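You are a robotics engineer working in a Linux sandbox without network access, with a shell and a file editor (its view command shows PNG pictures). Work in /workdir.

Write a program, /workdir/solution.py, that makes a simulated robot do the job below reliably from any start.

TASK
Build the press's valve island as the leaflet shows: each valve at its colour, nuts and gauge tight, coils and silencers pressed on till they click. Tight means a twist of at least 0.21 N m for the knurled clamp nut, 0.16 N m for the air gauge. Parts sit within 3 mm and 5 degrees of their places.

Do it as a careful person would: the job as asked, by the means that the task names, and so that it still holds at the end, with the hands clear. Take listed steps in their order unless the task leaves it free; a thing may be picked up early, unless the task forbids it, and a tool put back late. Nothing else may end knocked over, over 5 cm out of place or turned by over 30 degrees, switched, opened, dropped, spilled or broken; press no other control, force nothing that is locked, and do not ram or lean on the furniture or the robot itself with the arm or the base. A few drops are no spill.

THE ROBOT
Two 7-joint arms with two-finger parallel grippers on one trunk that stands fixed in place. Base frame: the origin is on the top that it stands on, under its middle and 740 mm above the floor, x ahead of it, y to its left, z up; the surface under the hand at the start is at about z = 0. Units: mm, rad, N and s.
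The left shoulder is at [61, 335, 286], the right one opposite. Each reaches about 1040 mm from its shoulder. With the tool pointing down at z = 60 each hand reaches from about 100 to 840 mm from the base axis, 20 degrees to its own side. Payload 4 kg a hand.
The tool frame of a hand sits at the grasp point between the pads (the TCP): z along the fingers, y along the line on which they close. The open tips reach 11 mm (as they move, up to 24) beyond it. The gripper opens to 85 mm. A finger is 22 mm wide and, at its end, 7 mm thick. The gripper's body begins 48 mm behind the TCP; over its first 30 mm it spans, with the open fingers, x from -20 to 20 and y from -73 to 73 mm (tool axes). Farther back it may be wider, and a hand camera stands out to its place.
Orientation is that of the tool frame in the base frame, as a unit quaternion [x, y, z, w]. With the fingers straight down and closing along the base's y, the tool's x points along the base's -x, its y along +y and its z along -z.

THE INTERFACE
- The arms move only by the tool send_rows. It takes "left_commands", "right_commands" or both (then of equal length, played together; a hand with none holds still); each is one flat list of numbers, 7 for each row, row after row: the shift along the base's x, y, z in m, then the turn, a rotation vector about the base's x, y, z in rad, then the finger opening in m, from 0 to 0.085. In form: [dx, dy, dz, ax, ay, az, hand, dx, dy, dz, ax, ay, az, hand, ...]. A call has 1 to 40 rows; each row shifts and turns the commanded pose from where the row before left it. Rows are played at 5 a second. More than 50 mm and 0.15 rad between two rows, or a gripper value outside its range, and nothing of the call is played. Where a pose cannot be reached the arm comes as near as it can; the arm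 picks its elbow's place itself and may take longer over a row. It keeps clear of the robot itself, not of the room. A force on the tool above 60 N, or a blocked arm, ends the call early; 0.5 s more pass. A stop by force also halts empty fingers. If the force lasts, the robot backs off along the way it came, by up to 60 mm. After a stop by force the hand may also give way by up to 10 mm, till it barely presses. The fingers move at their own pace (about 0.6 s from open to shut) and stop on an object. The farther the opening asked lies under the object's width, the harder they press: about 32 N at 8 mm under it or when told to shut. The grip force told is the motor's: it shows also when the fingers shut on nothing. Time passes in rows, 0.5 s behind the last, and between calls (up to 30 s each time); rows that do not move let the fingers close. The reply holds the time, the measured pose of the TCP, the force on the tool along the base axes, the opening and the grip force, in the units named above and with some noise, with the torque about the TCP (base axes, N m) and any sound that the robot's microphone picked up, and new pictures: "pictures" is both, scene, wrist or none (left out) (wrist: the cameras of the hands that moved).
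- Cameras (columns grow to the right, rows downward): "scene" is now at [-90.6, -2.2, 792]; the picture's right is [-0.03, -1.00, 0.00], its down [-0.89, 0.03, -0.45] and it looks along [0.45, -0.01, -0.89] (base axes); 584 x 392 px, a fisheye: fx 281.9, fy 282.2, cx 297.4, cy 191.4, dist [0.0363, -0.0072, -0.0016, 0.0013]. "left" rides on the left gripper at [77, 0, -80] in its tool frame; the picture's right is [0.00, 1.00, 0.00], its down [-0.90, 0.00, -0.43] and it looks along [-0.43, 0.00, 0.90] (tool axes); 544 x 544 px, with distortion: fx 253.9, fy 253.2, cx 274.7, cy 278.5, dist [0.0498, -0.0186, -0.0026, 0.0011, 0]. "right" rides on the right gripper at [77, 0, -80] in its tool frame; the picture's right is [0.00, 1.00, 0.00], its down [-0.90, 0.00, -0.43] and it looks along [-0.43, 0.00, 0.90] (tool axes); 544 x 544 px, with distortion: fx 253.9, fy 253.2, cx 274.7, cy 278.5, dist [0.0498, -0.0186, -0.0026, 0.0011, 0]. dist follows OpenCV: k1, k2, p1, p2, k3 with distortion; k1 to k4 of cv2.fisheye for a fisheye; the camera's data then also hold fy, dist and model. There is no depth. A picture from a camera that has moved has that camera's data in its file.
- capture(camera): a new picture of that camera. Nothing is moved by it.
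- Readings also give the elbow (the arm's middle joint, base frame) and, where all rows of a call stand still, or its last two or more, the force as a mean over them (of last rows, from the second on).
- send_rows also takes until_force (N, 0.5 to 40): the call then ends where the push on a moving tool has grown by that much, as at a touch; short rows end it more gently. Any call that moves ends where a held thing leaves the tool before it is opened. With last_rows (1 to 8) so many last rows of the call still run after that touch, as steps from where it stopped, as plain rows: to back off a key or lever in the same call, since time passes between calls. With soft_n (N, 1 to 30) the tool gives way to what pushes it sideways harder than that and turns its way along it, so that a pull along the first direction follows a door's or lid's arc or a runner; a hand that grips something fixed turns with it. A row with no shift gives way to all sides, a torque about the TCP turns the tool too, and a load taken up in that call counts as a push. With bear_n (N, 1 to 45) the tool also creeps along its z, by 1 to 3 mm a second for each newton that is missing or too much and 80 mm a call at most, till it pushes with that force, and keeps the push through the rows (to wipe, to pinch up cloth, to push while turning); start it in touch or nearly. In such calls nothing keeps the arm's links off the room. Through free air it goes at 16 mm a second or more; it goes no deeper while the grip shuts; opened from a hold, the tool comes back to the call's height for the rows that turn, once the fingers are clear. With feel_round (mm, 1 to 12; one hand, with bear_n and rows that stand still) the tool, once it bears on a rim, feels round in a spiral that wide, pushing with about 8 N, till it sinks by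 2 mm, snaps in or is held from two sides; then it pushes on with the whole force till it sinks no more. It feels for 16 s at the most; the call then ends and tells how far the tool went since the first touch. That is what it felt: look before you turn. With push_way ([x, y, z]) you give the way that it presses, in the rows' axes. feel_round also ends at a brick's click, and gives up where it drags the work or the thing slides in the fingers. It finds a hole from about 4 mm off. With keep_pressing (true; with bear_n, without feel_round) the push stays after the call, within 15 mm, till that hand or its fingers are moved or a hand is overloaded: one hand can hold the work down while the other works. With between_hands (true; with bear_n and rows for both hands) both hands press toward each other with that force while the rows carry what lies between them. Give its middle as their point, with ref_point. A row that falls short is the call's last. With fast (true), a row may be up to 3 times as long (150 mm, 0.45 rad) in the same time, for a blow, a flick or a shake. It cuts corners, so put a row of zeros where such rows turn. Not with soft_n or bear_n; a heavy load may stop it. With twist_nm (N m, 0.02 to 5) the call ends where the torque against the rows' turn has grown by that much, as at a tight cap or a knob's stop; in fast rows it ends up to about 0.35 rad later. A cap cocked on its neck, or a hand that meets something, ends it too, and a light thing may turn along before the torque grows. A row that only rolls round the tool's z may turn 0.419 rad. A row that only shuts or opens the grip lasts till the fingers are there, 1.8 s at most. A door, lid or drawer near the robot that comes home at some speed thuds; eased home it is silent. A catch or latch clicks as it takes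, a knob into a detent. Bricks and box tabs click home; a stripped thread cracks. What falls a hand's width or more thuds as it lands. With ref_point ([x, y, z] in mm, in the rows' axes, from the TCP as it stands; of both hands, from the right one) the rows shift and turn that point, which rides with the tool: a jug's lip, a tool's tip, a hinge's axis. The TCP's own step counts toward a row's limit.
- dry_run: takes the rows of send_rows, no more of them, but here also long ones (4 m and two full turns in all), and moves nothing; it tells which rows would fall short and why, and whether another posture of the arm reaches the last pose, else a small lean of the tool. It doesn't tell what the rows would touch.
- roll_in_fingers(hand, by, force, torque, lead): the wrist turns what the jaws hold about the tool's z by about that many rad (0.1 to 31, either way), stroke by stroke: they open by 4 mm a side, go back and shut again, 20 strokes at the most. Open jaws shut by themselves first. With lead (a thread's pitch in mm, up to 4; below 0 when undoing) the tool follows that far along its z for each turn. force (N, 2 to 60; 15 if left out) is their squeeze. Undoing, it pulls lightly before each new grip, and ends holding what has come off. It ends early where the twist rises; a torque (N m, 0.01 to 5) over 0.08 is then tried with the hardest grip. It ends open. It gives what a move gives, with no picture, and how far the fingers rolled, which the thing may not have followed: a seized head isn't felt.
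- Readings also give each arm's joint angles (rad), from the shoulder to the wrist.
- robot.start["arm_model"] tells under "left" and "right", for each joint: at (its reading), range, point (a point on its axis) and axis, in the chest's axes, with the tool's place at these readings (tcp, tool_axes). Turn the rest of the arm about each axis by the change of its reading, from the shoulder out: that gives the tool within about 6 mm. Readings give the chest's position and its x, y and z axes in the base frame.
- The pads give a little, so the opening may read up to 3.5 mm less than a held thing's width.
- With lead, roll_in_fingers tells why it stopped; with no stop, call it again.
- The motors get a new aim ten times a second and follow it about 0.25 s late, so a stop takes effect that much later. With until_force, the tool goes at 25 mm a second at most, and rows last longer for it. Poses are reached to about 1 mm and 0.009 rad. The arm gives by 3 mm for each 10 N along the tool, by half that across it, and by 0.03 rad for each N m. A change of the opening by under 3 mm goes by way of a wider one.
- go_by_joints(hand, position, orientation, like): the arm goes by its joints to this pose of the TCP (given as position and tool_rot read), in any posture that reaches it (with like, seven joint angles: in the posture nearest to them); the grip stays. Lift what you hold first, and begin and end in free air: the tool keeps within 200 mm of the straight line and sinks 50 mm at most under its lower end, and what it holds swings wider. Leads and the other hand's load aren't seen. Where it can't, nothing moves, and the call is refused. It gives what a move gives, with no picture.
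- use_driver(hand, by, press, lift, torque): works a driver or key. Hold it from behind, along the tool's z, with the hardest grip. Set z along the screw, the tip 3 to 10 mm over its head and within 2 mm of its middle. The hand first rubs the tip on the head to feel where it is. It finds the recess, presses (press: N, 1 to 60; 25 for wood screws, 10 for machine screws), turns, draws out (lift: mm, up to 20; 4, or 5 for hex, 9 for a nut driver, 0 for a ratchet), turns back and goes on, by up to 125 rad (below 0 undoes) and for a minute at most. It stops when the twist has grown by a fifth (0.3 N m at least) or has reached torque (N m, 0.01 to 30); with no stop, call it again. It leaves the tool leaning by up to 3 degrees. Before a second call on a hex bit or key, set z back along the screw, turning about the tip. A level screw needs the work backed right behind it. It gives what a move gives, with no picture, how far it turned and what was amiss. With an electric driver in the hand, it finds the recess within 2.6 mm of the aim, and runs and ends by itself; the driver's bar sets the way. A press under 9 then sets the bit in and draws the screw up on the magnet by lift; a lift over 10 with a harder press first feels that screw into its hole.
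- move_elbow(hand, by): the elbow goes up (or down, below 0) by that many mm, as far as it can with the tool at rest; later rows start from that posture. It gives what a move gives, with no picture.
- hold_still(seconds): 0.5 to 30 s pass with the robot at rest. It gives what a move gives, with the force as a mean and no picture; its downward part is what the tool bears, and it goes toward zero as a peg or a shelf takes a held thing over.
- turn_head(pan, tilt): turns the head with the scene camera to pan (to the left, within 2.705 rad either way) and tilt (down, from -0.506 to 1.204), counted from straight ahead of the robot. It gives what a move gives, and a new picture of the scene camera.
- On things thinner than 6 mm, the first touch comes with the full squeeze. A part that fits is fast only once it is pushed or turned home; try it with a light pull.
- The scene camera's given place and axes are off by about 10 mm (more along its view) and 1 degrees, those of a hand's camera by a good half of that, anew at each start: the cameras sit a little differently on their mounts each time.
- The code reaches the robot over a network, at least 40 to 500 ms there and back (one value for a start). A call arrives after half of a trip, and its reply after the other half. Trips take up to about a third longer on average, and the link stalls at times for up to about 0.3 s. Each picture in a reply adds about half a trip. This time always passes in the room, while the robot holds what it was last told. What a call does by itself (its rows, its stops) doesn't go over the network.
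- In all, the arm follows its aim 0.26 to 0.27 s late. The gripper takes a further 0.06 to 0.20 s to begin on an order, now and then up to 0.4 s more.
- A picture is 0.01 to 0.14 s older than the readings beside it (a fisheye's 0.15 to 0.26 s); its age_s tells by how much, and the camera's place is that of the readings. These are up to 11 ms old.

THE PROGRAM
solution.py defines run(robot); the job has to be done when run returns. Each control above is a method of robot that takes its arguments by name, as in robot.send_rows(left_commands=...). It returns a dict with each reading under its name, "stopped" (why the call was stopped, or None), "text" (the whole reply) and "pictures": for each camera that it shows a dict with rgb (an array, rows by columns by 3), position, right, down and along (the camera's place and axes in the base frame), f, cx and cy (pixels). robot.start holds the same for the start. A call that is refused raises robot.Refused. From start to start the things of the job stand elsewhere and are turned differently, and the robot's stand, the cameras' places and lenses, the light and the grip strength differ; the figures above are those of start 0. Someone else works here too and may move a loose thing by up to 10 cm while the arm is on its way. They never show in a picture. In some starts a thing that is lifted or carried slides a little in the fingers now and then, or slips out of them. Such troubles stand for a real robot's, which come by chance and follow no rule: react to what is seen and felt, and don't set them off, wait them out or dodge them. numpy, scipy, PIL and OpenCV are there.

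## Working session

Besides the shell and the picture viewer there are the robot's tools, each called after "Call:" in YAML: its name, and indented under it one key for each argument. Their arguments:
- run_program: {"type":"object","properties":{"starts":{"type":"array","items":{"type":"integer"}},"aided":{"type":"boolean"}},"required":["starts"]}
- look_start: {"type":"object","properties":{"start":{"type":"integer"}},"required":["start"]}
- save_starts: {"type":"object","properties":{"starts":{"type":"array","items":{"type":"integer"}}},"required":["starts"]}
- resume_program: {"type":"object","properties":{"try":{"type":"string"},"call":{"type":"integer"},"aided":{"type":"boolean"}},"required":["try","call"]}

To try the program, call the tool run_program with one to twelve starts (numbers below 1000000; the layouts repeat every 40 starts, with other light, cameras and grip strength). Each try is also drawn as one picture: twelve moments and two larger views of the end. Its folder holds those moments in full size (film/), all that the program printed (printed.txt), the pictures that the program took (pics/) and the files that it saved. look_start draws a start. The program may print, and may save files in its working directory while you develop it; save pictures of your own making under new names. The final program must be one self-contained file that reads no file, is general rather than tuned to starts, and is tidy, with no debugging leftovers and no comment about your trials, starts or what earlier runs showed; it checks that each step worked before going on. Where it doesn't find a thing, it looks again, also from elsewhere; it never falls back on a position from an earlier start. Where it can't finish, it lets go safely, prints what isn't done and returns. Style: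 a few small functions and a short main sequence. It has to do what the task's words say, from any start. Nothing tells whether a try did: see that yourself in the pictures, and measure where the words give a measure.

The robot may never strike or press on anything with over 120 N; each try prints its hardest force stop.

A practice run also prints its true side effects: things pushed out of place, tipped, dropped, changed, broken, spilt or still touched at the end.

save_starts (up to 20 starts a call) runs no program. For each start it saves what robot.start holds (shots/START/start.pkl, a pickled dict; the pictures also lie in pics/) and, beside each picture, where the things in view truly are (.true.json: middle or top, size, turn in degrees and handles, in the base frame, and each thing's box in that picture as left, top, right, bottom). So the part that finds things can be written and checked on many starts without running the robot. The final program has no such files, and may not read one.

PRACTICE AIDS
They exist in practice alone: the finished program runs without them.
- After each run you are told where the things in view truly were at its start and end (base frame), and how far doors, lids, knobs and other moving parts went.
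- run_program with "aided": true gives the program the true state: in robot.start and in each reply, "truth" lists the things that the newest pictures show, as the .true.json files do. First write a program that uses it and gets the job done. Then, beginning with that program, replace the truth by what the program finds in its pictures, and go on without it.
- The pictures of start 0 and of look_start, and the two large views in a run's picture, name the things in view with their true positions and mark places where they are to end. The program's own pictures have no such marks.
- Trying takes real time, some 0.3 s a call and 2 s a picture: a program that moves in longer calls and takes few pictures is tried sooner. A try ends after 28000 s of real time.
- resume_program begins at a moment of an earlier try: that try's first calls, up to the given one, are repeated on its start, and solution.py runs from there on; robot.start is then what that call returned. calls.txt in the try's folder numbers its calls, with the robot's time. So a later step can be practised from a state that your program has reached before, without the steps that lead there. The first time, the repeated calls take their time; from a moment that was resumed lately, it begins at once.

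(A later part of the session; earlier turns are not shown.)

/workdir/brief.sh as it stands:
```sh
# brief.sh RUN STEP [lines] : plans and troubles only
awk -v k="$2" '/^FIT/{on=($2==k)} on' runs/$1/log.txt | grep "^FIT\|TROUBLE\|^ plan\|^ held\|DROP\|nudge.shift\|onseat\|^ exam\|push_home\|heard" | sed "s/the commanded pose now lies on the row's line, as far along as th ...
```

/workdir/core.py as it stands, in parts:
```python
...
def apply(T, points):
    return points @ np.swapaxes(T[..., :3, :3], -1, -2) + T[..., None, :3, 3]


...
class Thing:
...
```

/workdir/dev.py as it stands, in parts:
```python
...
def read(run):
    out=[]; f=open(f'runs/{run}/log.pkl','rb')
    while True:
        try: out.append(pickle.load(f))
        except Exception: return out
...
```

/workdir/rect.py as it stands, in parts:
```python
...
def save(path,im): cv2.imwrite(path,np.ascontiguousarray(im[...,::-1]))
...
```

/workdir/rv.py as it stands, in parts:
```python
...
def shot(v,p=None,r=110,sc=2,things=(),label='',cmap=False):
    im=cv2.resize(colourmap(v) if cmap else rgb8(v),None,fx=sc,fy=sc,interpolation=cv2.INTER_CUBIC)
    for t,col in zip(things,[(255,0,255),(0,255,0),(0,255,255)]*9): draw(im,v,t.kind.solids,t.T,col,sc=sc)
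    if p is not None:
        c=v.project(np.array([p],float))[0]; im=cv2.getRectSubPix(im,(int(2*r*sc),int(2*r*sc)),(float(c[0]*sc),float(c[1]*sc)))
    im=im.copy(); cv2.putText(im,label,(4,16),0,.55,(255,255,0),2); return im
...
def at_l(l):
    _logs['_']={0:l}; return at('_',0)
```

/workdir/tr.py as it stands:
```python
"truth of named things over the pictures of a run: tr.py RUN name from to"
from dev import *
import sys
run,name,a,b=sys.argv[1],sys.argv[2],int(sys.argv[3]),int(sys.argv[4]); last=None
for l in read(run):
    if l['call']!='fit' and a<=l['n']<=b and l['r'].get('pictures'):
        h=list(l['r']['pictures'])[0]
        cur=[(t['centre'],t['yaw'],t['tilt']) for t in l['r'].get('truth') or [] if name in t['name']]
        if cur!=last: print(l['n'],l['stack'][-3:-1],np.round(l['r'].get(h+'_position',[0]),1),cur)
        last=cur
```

```bash
cd /workdir && cat > pv.py <<'E'
"pv.py RUN from to cols [r] : all pictures between calls, around the named/nearest thing"
from rv import *
run,a,z,cols=sys.argv[1],*map(int,sys.argv[2:5]); r=int(sys.argv[5]) if len(sys.argv)>5 else 90; word=sys.argv[6] if len(sys.argv)>6 else ''; ims=[]
for l in read(run):
    if l['call']=='fit' or not a<=l['n']<=z or not l['r'].get('pictures'): continue
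    b,v=at_l(l); arm=b.arm; p=S.apply(arm.T,np.array([0,0,20.]))[0]
    near=sorted([t for t in v.truth if word in t['name']],key=lambda t:np.linalg.norm(t['centre']-p))[:1]
    print(l['n'],l['stack'][-3],[(t['name'],t['centre'],t['yaw'],t['tilt']) for t in near])
    th=[S.Thing(arm.held.kind,arm.T@arm.held.T)] if arm.held else [t for t in b.loose if near and np.linalg.norm(t.middle-near[0]['centre'])<30]
    ims.append(shot(v,np.array(near[0]['centre'],float) if near and word else p,r=r,sc=1560/cols/2/r,things=th,label=str(l['n'])))
save('pics/m.png',mont(ims[:20],cols))
E
python3 pv.py 019_start29 500 536 4 90 nut
```

```text
500 find_on_seat [('knurled clamp nut', [198.0, 84.0, 7.0], 33.0, 180)]
502 observe [('knurled clamp nut', [198.0, 84.0, 7.0], 33.0, 180)]
505 observe [('knurled clamp nut', [198.0, 84.0, 7.0], 33.0, 180)]
507 pick []
510 observe [('knurled clamp nut', [198.0, 84.0, 7.0], 33.0, 180)]
512 pick [('knurled clamp nut', [198.0, 84.0, 7.0], 33.0, 180)]
517 follow_held [('knurled clamp nut', [263.0, 150.0, 132.0], 34.0, 180)]
519 follow_held [('knurled clamp nut', [265.0, 149.0, 133.0], 20.0, 167)]
524 follow_held [('knurled clamp nut', [276.0, 146.0, 93.0], 42.0, 131)]
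527 follow_held [('knurled clamp nut', [267.0, 149.0, 136.0], 42.0, 130)]
530 follow_held [('knurled clamp nut', [267.0, 149.0, 99.0], 42.0, 130)]
535 find_on_seat [('knurled clamp nut', [267.0, 149.0, 98.0], 43.0, 131)]
```

View /workdir/pics/m.png

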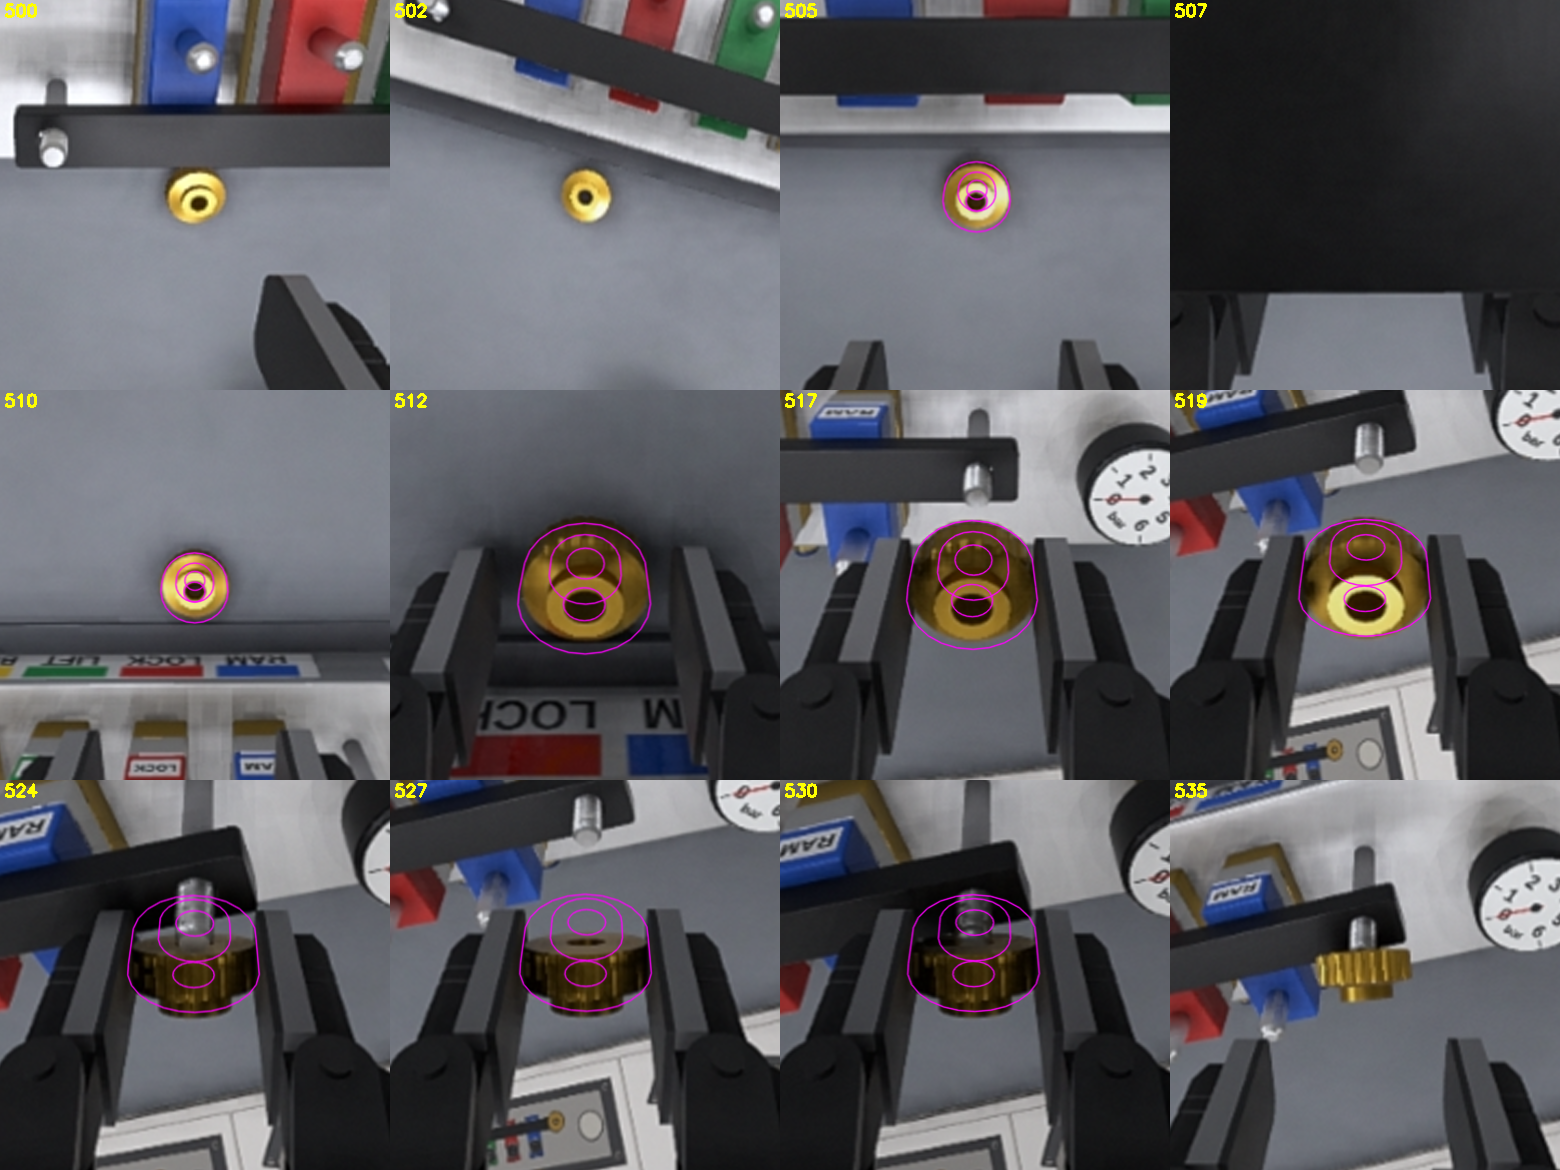

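```bash
cd /workdir && sh brief.sh 019_start13 2 22; sh brief.sh 019_start13 3 12;  sh brief.sh 019_start13 4 24; python3 tr.py 019_start13 plate 100 300 | sed 's/(\[22[456].0, -\?[0-9]*.0, 40.0\], -\?9[01].0, [01]),\? \?//g' | cut -c1-200 | awk '{k=$0; sub(/^[^\]]*\][^\]]*\]/,"",k); if(k!=p)print; p=k}' | head -24
```

```text
FIT 2 plate call 93 t 401
 plan plate (292.0 589.8 0.1 y121 t0) q0.99 left w 56 (292.0 589.8 22.4 y-59 t-0)
 exam pick (291.8 589.9 0.1 y122 t0) q1.00 moved [-0.2, 0.1, 0.0]
   #110 446s l open.set_fingers n3  (266.6 236.4 148.3 y-59 t-0) F[0, 0, 0] g66.4 ['heard: thud']
DROP at [42.0, 136.0, 0.0]
TROUBLE Lost dev drop
 onseat None
TROUBLE Failed it does not sit right
 plan plate (194.1 390.9 0.1 y73 t0) q1.00 right w 56 (193.4 388.6 24.5 y73 t-15)
TROUBLE Blocked the hand does not get there
 plan plate (194.4 391.4 0.1 y73 t0) q1.00 right w 56 (193.0 387.0 25.2 y-107 t-30)
TROUBLE Blocked the hand does not get there
 plan plate (194.0 391.0 0.1 y73 t0) q1.00 right w 56 (193.3 388.7 24.5 y73 t-15)
TROUBLE Blocked the hand does not get there
 plan plate (194.6 391.4 0.1 y73 t0) q1.00 left w 22 (201.2 389.4 29.1 y-17 t-30)
 exam pick (195.2 391.0 0.1 y73 t0) q0.99 moved [0.6, -0.4, 0.0]
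TROUBLE Failed no hand can get there
 held (197.0 390.7 124.8 y73 t0) q0.99 in hand [5.8, 0.1, 23.4]
 plan plate (370.4 175.1 0.1 y1 t0) q0.96 left w 56 (370.4 175.1 22.4 y1 t-0)
 exam pick (370.7 174.6 0.1 y0 t0) q1.00 moved [0.3, -0.6, 0.0]
 held (225.3 120.1 124.9 y-90 t0) q0.96 in hand [0.1, 0.0, 16.7]
   #193 709s l push_home.shift n19 until=4 (225.5 119.5 56.3 y-90 t-0) F[-1, 0, 1] g56.1 TOUCH
FIT 3 plate call 197 t 716
 plan plate (79.9 419.3 0.1 y149 t0) q1.00 left w 22 (84.9 427.7 27.4 y59 t-45)
 exam pick (79.9 419.7 0.1 y149 t0) q0.88 moved [0.0, 0.4, 0.0]
TROUBLE Failed no hand can get there
 held (81.0 421.3 124.0 y149 t0) q0.85 in hand [8.8, 0.0, 21.7]
 plan plate (370.1 175.8 0.1 y0 t0) q1.00 left w 56 (370.1 175.8 22.4 y0 t-0)
 exam pick (370.1 175.4 0.1 y0 t0) q1.00 moved [0.0, -0.4, 0.0]
 held (225.8 79.5 124.4 y-90 t0) q0.97 in hand [0.1, 0.1, 15.9]
   #232 825s l push_home.shift n19 until=4 (225.5 80.7 56.3 y-90 t-0) F[0, 0, 0] g56.0 TOUCH
 held (225.4 80.6 34.4 y-90 t0) q0.98 in hand [0.1, 0.2, 15.9]
 onseat [-0.0, 0.0, 1.0]
FIT 4 plate call 236 t 831
 plan plate (266.6 235.2 34.1 y120 t0) q1.00 NO GRASP
   #243 858s l nudge.shift n15 until=6 (270.0 222.4 65.2 y-61 t-15) F[0, 1, 0] g10.1 
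   #244 860s l nudge.shift n1  (272.2 228.2 65.4 y-61 t-15) F[0, 0, 0] g10.1 
 plan plate (266.6 235.2 34.1 y120 t0) q0.25 NO GRASP
TROUBLE Lost there is none to be seen
TROUBLE Blocked the robot refused: it found no way there; nothing moved
TROUBLE Blocked the robot refused: it found no way there; nothing moved
TROUBLE Lost there is none to be seen
TROUBLE Blocked the robot refused: it found no way there; nothing moved
TROUBLE Blocked the robot refused: it found no way there; nothing moved
TROUBLE Blocked the robot refused: it found no way there; nothing moved
TROUBLE Blocked the robot refused: it found no way there; nothing moved
TROUBLE Blocked the robot refused: it found no way there; nothing moved
TROUBLE Blocked the robot refused: it found no way there; nothing moved
TROUBLE Blocked the robot refused: it found no way there; nothing moved
TROUBLE Blocked the robot refused: it found no way there; nothing moved
TROUBLE Blocked the robot refused: it found no way there; nothing moved
TROUBLE Lost there is none to be seen
TROUBLE Blocked the robot refused: it found no way there; nothing moved
 plan plate (262.3 194.8 61.8 y100 t90) q0.58 left w 22 (289.2 199.6 71.5 y10 t-45)
 exam pick (273.4 199.4 61.8 y103 t90) q0.04 moved [11.0, 4.9, -0.0]
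TROUBLE Blocked it has been moved
 plan plate (261.0 199.7 61.8 y100 t90) q0.55 right w 22 (284.6 204.0 73.7 y10 t-30)
100 ['observe', 'look'] [292.4 590.2 145. ] [([195.0, 392.0, 6.0], -107.0, 0), ([292.0, 590.0, 6.0], -58.0, 0), ]
103 ['pick', 'look'] [292.4 588.9  23.5] [([292.0, 590.0, 6.0], -58.0, 0), ]
113 ['find_on_seat', 'look'] [227.8 129.1 140.1] [([195.0, 392.0, 6.0], -107.0, 0), ([267.0, 236.0, 40.0], -60.0, 0), ]
115 ['find_on_seat', 'look'] [234.5 120.2 139.5] [([267.0, 236.0, 40.0], -60.0, 0), ]
117 ['find_on_seat', 'look'] [216.  120.2 139.5] [([267.0, 236.0, 40.0], -60.0, 0), ([80.0, 420.0, 6.0], 149.0, 0)]
119 ['observe', 'look'] [285.  204.8 260.3] [([195.0, 392.0, 6.0], -107.0, 0), ([267.0, 236.0, 40.0], -60.0, 0), ]
127 ['observe', 'look'] [194.7 389.  148. ] [([195.0, 392.0, 6.0], -107.0, 0), ([267.0, 236.0, 40.0], -60.0, 0), ([80.0, 420.0, 6.0], 149.0, 0)]
166 ['pick', 'look'] [201.1 388.7  29.3] [([195.0, 392.0, 6.0], -107.0, 0), ([80.0, 420.0, 6.0], 149.0, 0)]
170 ['follow_held', 'look'] [203.3 388.8 154. ] [([197.0, 391.0, 131.0], -107.0, 0), ([80.0, 420.0, 6.0], 149.0, 0)]
177 ['observe', 'look'] [370.4 159.4 151.1] [([370.0, 175.0, 6.0], -180.0, 0), ([267.0, 236.0, 40.0], -60.0, 0), ([80.0, 420.0, 6.0], 149.0, 0)]
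183 ['pick', 'look'] [370.4 175.5  22.7] [([370.0, 175.0, 6.0], -180.0, 0), ([80.0, 420.0, 6.0], 149.0, 0)]
188 ['follow_held', 'look'] [225.3 120.2 147.6] [([225.0, 120.0, 131.0], 90.0, 0), ([267.0, 236.0, 40.0], -60.0, 0), ([80.0, 420.0, 6.0], 149.0, 0)]
194 ['follow_held', 'look'] [225.5 119.5  56.3] [([267.0, 236.0, 40.0], -60.0, 0), ([80.0, 420.0, 6.0], 149.0, 0)]
202 ['observe', 'look'] [ 53.4 494.6 148.5] [([80.0, 420.0, 6.0], 149.0, 0)]
210 ['follow_held', 'look'] [ 85.6 429.2 151.5] [([267.0, 236.0, 40.0], -60.0, 0), ([81.0, 421.0, 130.0], 149.0, 0)]
218 ['observe', 'look'] [370.5 156.4 149.8] [([267.0, 236.0, 40.0], -60.0, 0), ([370.0, 176.0, 6.0], 0.0, 0)]
223 ['pick', 'look'] [370.2 174.7  23.1] [([370.0, 176.0, 6.0], 0.0, 0)]
229 ['follow_held', 'look'] [225.8  79.6 146.3] [([267.0, 236.0, 40.0], -60.0, 0), ([226.0, 80.0, 131.0], -90.0, 1)]
233 ['follow_held', 'look'] [225.5  80.7  56.3] [([267.0, 236.0, 40.0], -60.0, 0), ]
248 ['observe', 'look'] [292.8 189.2 160.3] [([279.0, 206.0, 30.0], -78.0, 64), ]
261 ['observe', 'look'] [349.4 456.2 259.6] []
266 ['observe', 'look'] [348.5 -24.  259.9] [([279.0, 206.0, 30.0], -78.0, 64), ]
281 ['observe', 'look'] [-60.9 456.9 259.9] []
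293 ['observe', 'look'] [511.3 -23.8 251.1] [([279.0, 206.0, 30.0], -78.0, 64), ]
```

```bash
cd /workdir && sh brief.sh 019_start6 0 24; sh brief.sh 019_start27 15 16; sh brief.sh 019_start27 4 30
```

```text
FIT 0 gauge call 51 t 201
 plan gauge (305.3 -334.5 10.0 y-0 t0) q0.96 right w 40 (305.3 -334.5 54.1 y75 t-0)
 exam pick (305.3 -334.6 10.0 y-0 t0) q0.97 moved [-0.0, -0.1, 0.0]
DROP at [36.0, -183.0, 0.0]
TROUBLE Lost dev drop
 onseat None
TROUBLE Failed it does not sit right
 plan gauge (267.0 -255.8 36.1 y180 t-0) q0.96 NO GRASP
TROUBLE Failed no hand can get there
 plan gauge (267.2 -255.9 36.1 y180 t-0) q0.95 NO GRASP
TROUBLE Failed no hand can get there
 plan gauge (267.2 -255.9 36.1 y180 t-0) q0.93 NO GRASP
TROUBLE Failed no hand can get there
 plan gauge (267.1 -255.9 36.1 y180 t-0) q0.92 NO GRASP
TROUBLE Failed no hand can get there
 plan gauge (267.2 -255.9 36.1 y180 t-0) q0.94 NO GRASP
TROUBLE Failed no hand can get there
TROUBLE Blocked the robot refused: it found no way there; nothing moved
TROUBLE Blocked the robot refused: it found no way there; nothing moved
 plan gauge (267.3 -256.0 36.1 y180 t-0) q0.92 NO GRASP
TROUBLE Failed no hand can get there
 plan gauge (267.3 -256.0 36.1 y180 t-0) q0.93 NO GRASP
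TROUBLE Failed no hand can get there
 plan gauge (267.3 -256.0 36.1 y180 t-0) q0.91 NO GRASP
FIT 15 coil call 1109 t 3970
 plan coil (66.1 -8.1 11.0 y-137 t90) q0.57 NO GRASP
TROUBLE Failed no hand can get there
 plan coil (67.0 -9.1 11.0 y-145 t90) q0.57 NO GRASP
TROUBLE Failed no hand can get there
    if len(p.events) > _TROUBLES: raise RuntimeError('dev: too many troubles')
FIT 4 plate call 397 t 1389
 plan plate (351.5 151.2 0.1 y22 t0) q1.00 NO GRASP
   #410 1432s r nudge.shift n15 until=6 (358.5 140.1 30.9 y90 t-15) F[1, 0, 2] g9.7 
   #411 1433s r nudge.shift n1  (358.3 146.0 29.6 y90 t-15) F[0, 0, 0] g9.7 
 plan plate (355.4 101.6 0.1 y20 t0) q1.00 NO GRASP
   #419 1474s r nudge.shift n16 until=6 (356.3 98.3 33.5 y17 t-33) F[-1, 0, 0] g9.9 
   #420 1475s r nudge.shift n1  (358.6 93.8 33.2 y17 t-34) F[0, 0, -1] g9.9 
 plan plate (347.4 134.3 0.1 y8 t0) q1.00 NO GRASP
TROUBLE Failed no hand can get there
 plan plate (347.5 134.6 0.1 y8 t0) q1.00 NO GRASP
TROUBLE Failed no hand can get there
 plan plate (347.6 134.4 0.1 y8 t0) q1.00 right w 56 (350.0 134.8 25.5 y8 t-15)
 exam pick (347.6 134.5 0.1 y8 t0) q1.00 moved [-0.1, 0.1, 0.0]
 held (274.9 -10.1 125.0 y90 t0) q1.00 in hand [1.7, -0.0, 20.3]
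   #443 1536s r push_home.shift n20 until=4 (274.6 -7.2 60.2 y90 t-15) F[0, 0, 3] g55.9 
 held (274.5 -10.6 34.1 y89 t0) q0.95 in hand [1.7, 0.0, 20.3]
 onseat [-0.2, 0.1, 0.1]
```

```bash
cd /workdir && wc -l src/*.py && cat build.sh && cat src/a_geom.py src/b_view.py src/c_cal.py
```

```text
   68 src/a_geom.py
   59 src/b_view.py
   76 src/c_cal.py
  214 src/d_models.py
  275 src/e_see.py
  193 src/f_arm.py
  173 src/g_bench.py
  431 src/h_job.py
   96 src/z_dbg.py
 1585 total
# usage: build.sh [stop-after-n-parts] [run step]   (the last two: resume state)
cd /workdir; cat src/[a-s]_*.py > core.py; cat core.py src/z_dbg.py > solution.py
echo "_STOP = ${1:-99}; _DROP = ${DROP:-None}" >> solution.py
if [ -n "$2" ]; then python3 - "$2" "$3" >> solution.py <<'P'
import sys,pickle,base64
from dev import read
l=[l for l in read(sys.argv[1]) if l['call']=='fit' and len(l['state']['fitted'])==int(sys.argv[2])][0]
print('_RESUME = _pickle.loads(_b64.b64decode(%r))'%base64.b64encode(pickle.dumps(dict(l['state'],n=l['n'])))); print('resume at call',l['n'],file=sys.stderr)
P
else echo "_RESUME = None" >> solution.py; fi
"""Builds the valve island: finds each part with the hand cameras, fits it, and checks that it sits."""
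import re
from contextlib import contextmanager
from dataclasses import dataclass
from functools import cache, partial
from itertools import pairwise, permutations, product

import cv2
import numpy as np
from numpy import pi, radians
from numpy.linalg import inv, norm
from scipy.optimize import least_squares
from scipy.spatial.transform import Rotation


class Failed(Exception):
    """A step did not work."""


class Blocked(Failed):
    """The hand could not work at the pose that was chosen."""


class Lost(Failed):
    """A part has to be looked for anew, beginning near a point."""

    def __init__(self, why, near):
        super().__init__(why)
        self.near = near


# ---------------------------------------------------------------- poses (4 x 4, mm)

def pose(p=(0, 0, 0), turn=(0, 0, 0)):
    p, turn = np.asarray(p, float), np.asarray(turn, float)
    T = np.zeros(np.broadcast_shapes(p.shape, turn.shape)[:-1] + (4, 4))
    T[..., :3, :3] = Rotation.from_rotvec(turn.reshape(-1, 3)).as_matrix().reshape(*turn.shape, 3)
    T[..., :3, 3], T[..., 3, 3] = p, 1
    return T


def turned(axis, angle):
    return pose(turn=np.multiply.outer(angle, np.eye(3)["xyz".index(axis)]))


def raised(T, height):
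    return pose((0, 0, height)) @ T


def apply(T, points):
    return points @ np.swapaxes(T[..., :3, :3], -1, -2) + T[..., None, :3, 3]


def step(a, b):
    """Shift and rotation vector, in base axes, from pose a to pose b."""
    return np.r_[b[:3, 3] - a[:3, 3], Rotation.from_matrix(b[:3, :3] @ a[:3, :3].T).as_rotvec()]


def wrap(angle):
    return (angle + pi) % (2 * pi) - pi


def grid(*axes):
    return np.stack(np.meshgrid(*axes, indexing="ij"), -1).astype(float)


DOWN = turned("y", pi)
YAWS = turned("z", np.arange(24) * pi / 12)


# ---------------------------------------------------------------- pictures

CAMERA = np.array([77.0, 0, -80])


class View:
    """A picture, freed of its lens's distortion, and the place of the camera that took it."""

    def __init__(self, picture, hand=None, gap=85.0, mount=np.zeros(6)):
        self.hand, self.gap = hand, gap
        lens = np.array([[picture["f"], 0, picture["cx"]], [0, picture["fy"], picture["cy"]], [0, 0, 1]])
        size, dist = picture["rgb"].shape[1::-1], np.array(picture["dist"], float)
        if picture["model"] == "fisheye":
            size, self.K = (900, 600), np.array([[280.0, 0, 450], [0, 280, 300], [0, 0, 1]])
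            maps = cv2.fisheye.initUndistortRectifyMap(lens, dist[:4], np.eye(3), self.K, size, cv2.CV_32F)
        else:
            self.K = lens
            maps = cv2.initUndistortRectifyMap(lens, dist, np.eye(3), lens, size, cv2.CV_32F)
        self.rgb = cv2.remap(np.float32(picture["rgb"]), *maps, cv2.INTER_CUBIC, borderMode=cv2.BORDER_REPLICATE)
        self.grey = self.rgb.mean(2)
        self.nominal = pose(picture["position"] if hand is None else apply(hand, CAMERA)[0])
        axes = np.array([picture["right"], picture["down"], picture["along"]]).T
        self.nominal[:3, :3] = Rotation.from_matrix(axes).as_matrix()
        self.remount(mount)

    def remount(self, mount):
        self.T = self.nominal @ pose(mount[:3], mount[3:])
        return self

    def project(self, points):
        p = (points - self.T[:3, 3]) @ self.T[:3, :3] @ self.K.T
        return p[..., :2] / np.maximum(p[..., 2:], 1)

    def ground(self, pixels, z=0.0):
        """Where the rays of these pixels meet the level plane at height z."""
        rays = np.concatenate([pixels, np.ones_like(pixels[..., :1])], -1) @ inv(self.K).T @ self.T[:3, :3].T
        return self.T[:3, 3] + rays * (z - self.T[2, 3]) / np.minimum(rays[..., 2:], -1e-3)

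    def sample(self, image, points):
        return lookup(image, self.project(points))


def lookup(image, pixels):
    pixels = np.float32(pixels)
    return cv2.remap(image, pixels[..., 0], pixels[..., 1], cv2.INTER_LINEAR, borderMode=cv2.BORDER_REPLICATE)


def level_grid(xs, ys, z):
    return grid(xs, ys, (z,))[:, :, 0]


def best_match(image, template, mask=None):
    """Quality and place (row, column of its middle) of the template's best match."""
    match = cv2.matchTemplate(image, np.float32(template), cv2.TM_CCOEFF_NORMED, mask=mask)
    match = np.nan_to_num(match, posinf=0, neginf=0)
    i, j = np.unravel_index(match.argmax(), match.shape)
    return match[i, j], i + template.shape[0] // 2, j + template.shape[1] // 2


# ---------------------------------------------------------------- the manifold and the cameras' mounts

TOP = 34.0
PORTS = grid((-10, 0, 10), (-60, -20, 20, 60), (TOP,)).reshape(-1, 3)


def locate_bright(view, z, near, shape, rim):
    """Pose of a bright, level rectangle on the dark table, within the bounds near (x from, to, y from, to).

    shape: its bounds in its own frame; rim: the bounds of what is compared."""
    def within(bounds, points):
        return np.float32(((points > bounds[::2]) & (points < bounds[1::2])).all(-1))

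    half = np.ceil(np.abs(rim)[[0, 2]] / 3 + (rim[3] / 6, 4)) * 3
    points = level_grid(*(np.arange(near[2 * k] - half[k], near[2 * k + 1] + half[k], 3) for k in (0, 1)), z)
    image = np.log(view.sample(view.grey, points).clip(0) + 5)
    offsets = level_grid(*(np.arange(-h, h + 1, 3) for h in half), 0)
    fits = []
    for angle in radians(np.arange(-24, 24.1, 1)):
        local = offsets @ turned("z", angle)[:3, :2]
        fits.append((*best_match(image, within(shape, local), within(rim, local)), angle))
    quality, i, j, angle = max(fits)
    return pose((*points[i, j, :2], 0), (0, 0, angle)) if quality > 0.6 else None


def locate_manifold(view):
    return locate_bright(view, TOP, (120, 500, -380, 380), (-44.5, 44.5, -179, 179), (-66, 66, -200, 200))


def locate_leaflet(view, manifold):
    """Pose of the standing leaflet, by the lower edge of its front."""
    near = np.repeat(manifold[:2, 3], 2) + (150, 400, -300, 300)
    return locate_bright(view, 0, near, (0, 20, -210, 210), (-18, 18, -240, 240))


def see_ports(view, manifold, reach):
    """The manifold's air ports that a picture shows clearly, each with its pixel."""
    points = level_grid(np.arange(-20 - reach, 20 + reach, 0.5), np.arange(-70 - reach, 70 + reach, 0.5), TOP)
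    offsets = level_grid(np.arange(-20, 20.1, 0.5), np.arange(-70, 70.1, 0.5), TOP)
    image, matches = view.sample(view.grey, apply(manifold, points)), []
    for scale in ((0.95, 0.95, 1), (1, 1, 1), (1.05, 1.05, 1)):
        template = norm(offsets[:, :, None] - PORTS * scale, axis=-1).min(-1).clip(2, 4.5)
        matches.append((*best_match(image, template), scale))
    quality, i, j, scale = max(matches, key=lambda match: match[0])
    around = level_grid(np.arange(-6, 6.1, 0.25), np.arange(-6, 6.1, 0.25), 0)
    r = norm(around, axis=-1)
    eye = (inv(manifold) @ view.T)[:3, 3]
    ports, pixels = [], []
    for port in PORTS[PORTS[:, 0] * eye[0] < 1.5 * eye[2]]:
        centre = port * scale + points[i, j] * (1, 1, 0)
        for _ in range(6):
            patch = view.sample(view.grey, apply(manifold, centre + around))
            light, dark = np.median(patch[(r > 4.5) & (r < 6)]), patch[r < 1.5].mean()
            depth = (light - patch) / max(light - dark, 1)
            weight = np.clip(depth - 0.3, 0, 0.6) * (r < 4.8)
            centre = centre + np.tensordot(weight, around, 2) / (weight.sum() + 1e-9)
        if quality > 0.4 and dark < 0.65 * light and depth[(r > 4.3) & (r < 4.9)].max() < 0.4:
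            ports.append(port)
            pixels.append(view.project(apply(manifold, centre))[0])
    return [(view, np.array(ports), np.array(pixels))] if len(ports) >= 5 else []


def adjust(sightings, manifold):
    """The manifold's pose and the camera's mounting error that best explain the ports seen, and the misfit."""
    def moved(x):
        return manifold @ pose((x[0], x[1], 0), (0, 0, x[2]))

    def errors(x):
        misses = [view.remount(x[3:]).project(apply(moved(x), ports)) - pixels for view, ports, pixels in sightings]
        return np.r_[np.concatenate(misses).ravel() / 0.2, x / np.repeat((100, 6, 0.012), 3)]

    x = least_squares(errors, np.zeros(9), x_scale="jac").x
    result = least_squares(errors, x, loss="soft_l1", x_scale="jac")
    return moved(result.x), result.x[3:], np.percentile(abs(result.fun), 85) * 0.2
```

```bash
cd /workdir && cat src/d_models.py
```

```text
# ---------------------------------------------------------------- shapes of the things

YELLOW, RED, GREEN, BLUE, BLACK, WHITE, PALE, HOLE, GREY, SHINY, ANY = range(11)


@dataclass(eq=False)
class Solid:
    """A convex piece of one colour: a lower and an upper outline."""
    low: np.ndarray
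    high: np.ndarray
    colour: int = GREY

    def __post_init__(self):
        self.corners = np.r_[self.low, self.high]
        self.middle = self.corners.mean(0)

    def skin(self, spacing):
        """Points all over the surface."""
        def between(a, b):
            return np.linspace(a, b, int(norm(a - b, axis=-1).max() / spacing) + 2).reshape(-1, 3)
        low, high = (between(r, np.roll(r, 1, 0)) for r in (self.low, self.high))
        points = np.r_[between(low, high), between(low, low.mean(0) + 0 * low), between(high, high.mean(0) + 0 * high)]
        return points[np.unique(np.round((points - self.middle) / spacing * 1.2), axis=0, return_index=True)[1]]


def prism(outline, z0, z1, colour, at):
    low, high = (np.c_[outline + at, np.full(len(outline), z)] for z in (z0, z1))
    return Solid(low, high, colour)


def box(x, y, z0, z1, colour=GREY, at=(0, 0)):
    return prism(np.array([(-x, -y), (x, -y), (x, y), (-x, y)]) / 2, z0, z1, colour, at)


def rod(diameter, z0, z1, colour=GREY, at=(0, 0)):
    angles = np.arange(24) * pi / 12
    return prism(np.c_[np.cos(angles), np.sin(angles)] * diameter / 2, z0, z1, colour, at)


def spots(diameter, z, places, colour=HOLE):
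    return [rod(diameter, z, z, colour, at) for at in places]


def fingertip(gap):
    """How far the fingertips reach beyond the TCP at this opening."""
    return np.sqrt(57.15 ** 2 - (gap / 2 - 4.9) ** 2) - 32


def finger_solids(gap):
    """The gripper as its own camera sees it, in the tool's frame."""
    tip, solids = fingertip(gap), [box(44, 76, -100, -52)]
    for side in (-1, 1):
        y = side * gap / 2
        solids += [box(24, 15, tip - 39, tip + 1, at=(0, y + side * 7)),
                   Solid(box(40, 72, -90, -90, at=(0, side * 40)).low,
                         box(36, 36, tip - 39, tip - 39, at=(0, y + side * 17)).low)]
    return solids


PLAY = 10.0


@cache
def hand_skin(width):
    """Points on the fingers, swept from this width to PLAY more, and points on the rest of the hand."""
    tip, wide = fingertip(width), width + PLAY
    fingers = [box(22, PLAY / 2 + thick, tip - to, tip - since, at=(0, side * (width / 2 + PLAY / 4 + thick / 2)))
               for side in (-1, 1) for thick, since, to in ((7.5, 0, 6), (13, 6, 40))]
    body = [box(32, wide + 60, tip - 58, tip - 42), box(34, 132, -92, tip - 58), box(92, 76, -160, -85, at=(-9, 0)),
            box(96, 84, -175, -82, at=(48, 0)), rod(92, -340, -160)]
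    return np.concatenate([s.skin(5) for s in fingers]), np.concatenate([s.skin(17) for s in body])


@dataclass(eq=False)
class Hold:
    """A way to pinch a thing: along which of its axes, at what height and over what width.

    The fingertips go at most deepest beyond a point that lies short of the thing's axis."""
    axis: str
    height: float
    width: float
    deepest: float = 12
    short: float = 0

    def __post_init__(self):
        closing = {"x": turned("z", pi / 2), "y": np.eye(4), "z": turned("x", pi / 2)}[self.axis]
        pads = [(0, depth) for depth in (12, 9, 6, 4, 3) if depth <= self.deepest] + [(-6, 5), (6, 5)]
        aside, depth, face, lean, flip = np.array([(*pad, *angles) for pad in pads for angles in product(
            np.arange(4) * pi / 2, radians(np.arange(-60, 61, 15)), (0, pi))]).T
        tips = np.c_[aside - 11 * np.sin(lean), 0 * aside, 11 * abs(np.sin(lean)) - depth + self.short]
        self.grasps = (pose((0, 0, self.height)) @ closing @ turned("y", face) @ pose(tips) @ turned("y", lean)
                       @ DOWN @ turned("z", flip) @ pose((0, 0, -fingertip(self.width))))
        self.costs = 4 / depth + abs(aside) / 6 + abs(lean) / 2
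        self.straight = (aside == 0) & (face == 0) & (abs(lean) < 0.01)


@dataclass(eq=False)
class Kind:
    """A sort of thing. Its frame: z up from its foot.

    tilts: how it can rest (degrees about x and y); toppling: tilts from which it falls onto its foot; folds: how
    often it looks the same in a full turn; even: it is the same upside down."""
    name: str
    solids: list
    tilts: tuple = ((0, 0),)
    folds: int = 1
    holds: tuple = ()
    stride: float = 15
    even: bool = False
    toppling: tuple = ()

    def __post_init__(self):
        self.corners = np.concatenate([s.corners for s in self.solids])
        self.colours = np.array([ANY] + [s.colour for s in self.solids])
        self.middle = (self.corners.min(0) + self.corners.max(0)) / 2
        self.half = self.corners.max(0) - self.middle
        self.radius = norm(self.corners - self.middle, axis=1).max()
        self.ways = np.array([self.rested(pose(turn=radians((*tilt, 0))) @ pose(-self.middle))
                              for tilt in self.tilts + self.toppling])
        self.twins = turned("z", np.arange(self.folds) * 2 * pi / self.folds)
        if self.even:
            flip = pose(self.middle) @ turned("x", pi) @ pose(-self.middle)
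            self.twins = np.r_[self.twins, self.twins @ flip]

    def twin(self, T, like):
        """Of the poses that leave the thing as it is at T, the one that is turned most like the other."""
        return max(T @ self.twins, key=lambda twin: np.sum(twin[:3, :3] * like[:3, :3]))

    def apart(self, a, b):
        """Distance and angle between two poses of the thing."""
        b = self.twin(b, a)
        angle = norm(step(a, b)[3:]) if self.folds < 24 else np.arccos(np.clip(a[:3, 2] @ b[:3, 2], -1, 1))
        return norm(apply(a - b, self.middle)), angle

    def tilt(self, T):
        return np.arccos(np.clip(abs(T[..., 2, 2]) if self.even else T[..., 2, 2], -1, 1))

    def rested(self, T, z=0.0):
        return raised(T, z - apply(T, self.corners)[:, 2].min())

    def rests(self):
        """The ways it can rest on the table, with its middle over the origin."""
        for way in self.ways[:len(self.tilts)]:
            span = 360 if abs(way[2, 2]) < 0.99 and not self.even else 360 / self.folds
            yield from turned("z", radians(np.arange(0, span, self.stride))) @ way


def valve(name, colour):
    return Kind(name + " valve", [box(21.2, 55.2, 0, 13), box(21.2, 55.2, 13, 28.4, colour), rod(8.4, 28.4, 47.6, GREY, (0, 14))],
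                ((0, 0), (0, 90), (0, -90), (90, 0), (-90, 0), (158, 0)), 1, (Hold("y", 19, 56), Hold("x", 19, 22)))


def round_part(name, solids, *holds, tilts=(0, 90, 180)):
    return Kind(name, solids, tuple((0, tilt) for tilt in tilts), 24, holds)


PLATE_HOLES, STUD_HOLES = [(0, y) for y in range(-20, 21, 10)], ((-100, 0), (100, 0))
PLATE = Kind("throttle plate", [box(21.5, 55.5, 0, 12, YELLOW), *spots(5.2, 12.1, PLATE_HOLES),
                                *spots(5.2, -0.1, PLATE_HOLES)],
             ((0, 0), (0, 90), (90, 0)), 2, (Hold("y", 6, 56), Hold("x", 6, 22), Hold("z", 6, 12)), even=True)
VALVES = {RED: valve("red", RED), GREEN: valve("green", GREEN), BLUE: valve("blue", BLUE),
          YELLOW: valve("yellow", YELLOW)}
BAR = Kind("clamp bar", [box(224, 18, 0, 10, BLACK), *spots(9, 10.1, STUD_HOLES, ANY),
                         *spots(9, -0.1, STUD_HOLES, ANY)],
           ((0, 0), (90, 0)), 2, (Hold("y", 5, 18), Hold("z", 5, 10, 3, 6)), stride=4, even=True, toppling=((45, 0),))
NUT = round_part("clamp nut", [rod(16, 0, 4.4, YELLOW), rod(27.4, 4.4, 14, YELLOW), *spots(8.6, 14.1, [0]),
                               *spots(8.6, -0.1, [0])], Hold("y", 9, 28, 6), Hold("z", 7, 14))
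COIL = round_part("coil", [rod(22, 0, 24, BLACK), rod(10.6, 24.1, 32, SHINY), *spots(8.6, 32.1, [0], BLACK)],
                  Hold("y", 16, 22), Hold("z", 16, 32))
SILENCER = round_part("silencer", [rod(7, 0, 13.5, BLACK), rod(15.5, 13.5, 19.5, BLACK), rod(15.5, 19.5, 46, PALE),
                                   rod(14, 47, 47, WHITE)], Hold("y", 33, 16), Hold("z", 23.5, 47))
GAUGE = round_part("air gauge", [rod(8, 0, 8, YELLOW), rod(15, 8, 15.9, YELLOW), rod(38, 16, 16, GREY),
                                 rod(39, 16, 35, BLACK), rod(36.4, 36.1, 36.1, WHITE)],
                   Hold("y", 27, 40, 6), Hold("z", 18, 36), tilts=(0, 45, 90, 180))
PARTS = [PLATE, *VALVES.values(), BAR, NUT, COIL, SILENCER, GAUGE]

RACK = Kind("rack", [box(37, 180, 0, 17.9), box(37, 180, 18, 18, WHITE)], folds=2, stride=5)
RACK_HOLES = [(SILENCER, (0, 65, 4)), (SILENCER, (0, 15, 4)), (GAUGE, (0, -50, 10))]
LEAFLET = Kind("leaflet", [box(213 - 0.73 * z, 436, z, z + 15, at=(94.5 + 0.145 * z, 0)) for z in range(0, 270, 15)])
ROBOT = Kind("robot", [rod(104, 0, 150), box(90, 64, 0, 800, at=(-25, 0)),
                       *(rod(96, 0, 700, at=(60, y)) for y in (-330, 330))])
STATIONS, STUDS = (60, 20, -20, -60), ((-14, 100), (-14, -100))
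GAUGE_PORT, FITTINGS = (0, 154.7), ((25, -157.7), (-25, -157.7))
DECK = box(89, 358, TOP, TOP + 16)
MANIFOLD = Kind("manifold", [
    box(112, 420, 0, 6), box(89, 358, 6, TOP, WHITE), box(14, 134, 10, 26, at=(52, 0)), rod(18, TOP, 44, at=GAUGE_PORT),
    *(rod(7, TOP, 96, at=at) for at in STUDS), *(rod(14, TOP, 50, at=at) for at in FITTINGS),
    *(rod(4, TOP, 55, at=at) for at in product((-20, 20), STATIONS))])


@dataclass(eq=False)
class Thing:
    kind: Kind
    T: np.ndarray
    quality: float = 1.0
    gain: float = 0.0
    shown: float = 1.0

    @property
    def merit(self):
        return self.gain * self.quality * (1.1 if self.kind.tilt(self.T) < 0.3 else 1)

    @property
    def middle(self):
        return apply(self.T, self.kind.middle)[0]

    def overlaps(self, other):
        return self.contains(other.middle) or other.contains(self.middle)

    def contains(self, point):
        margin = (4, 4, 20 if self.kind is RACK else 4)
        return (abs(apply(inv(self.T), point) - self.kind.middle) < self.kind.half + margin).all()
```

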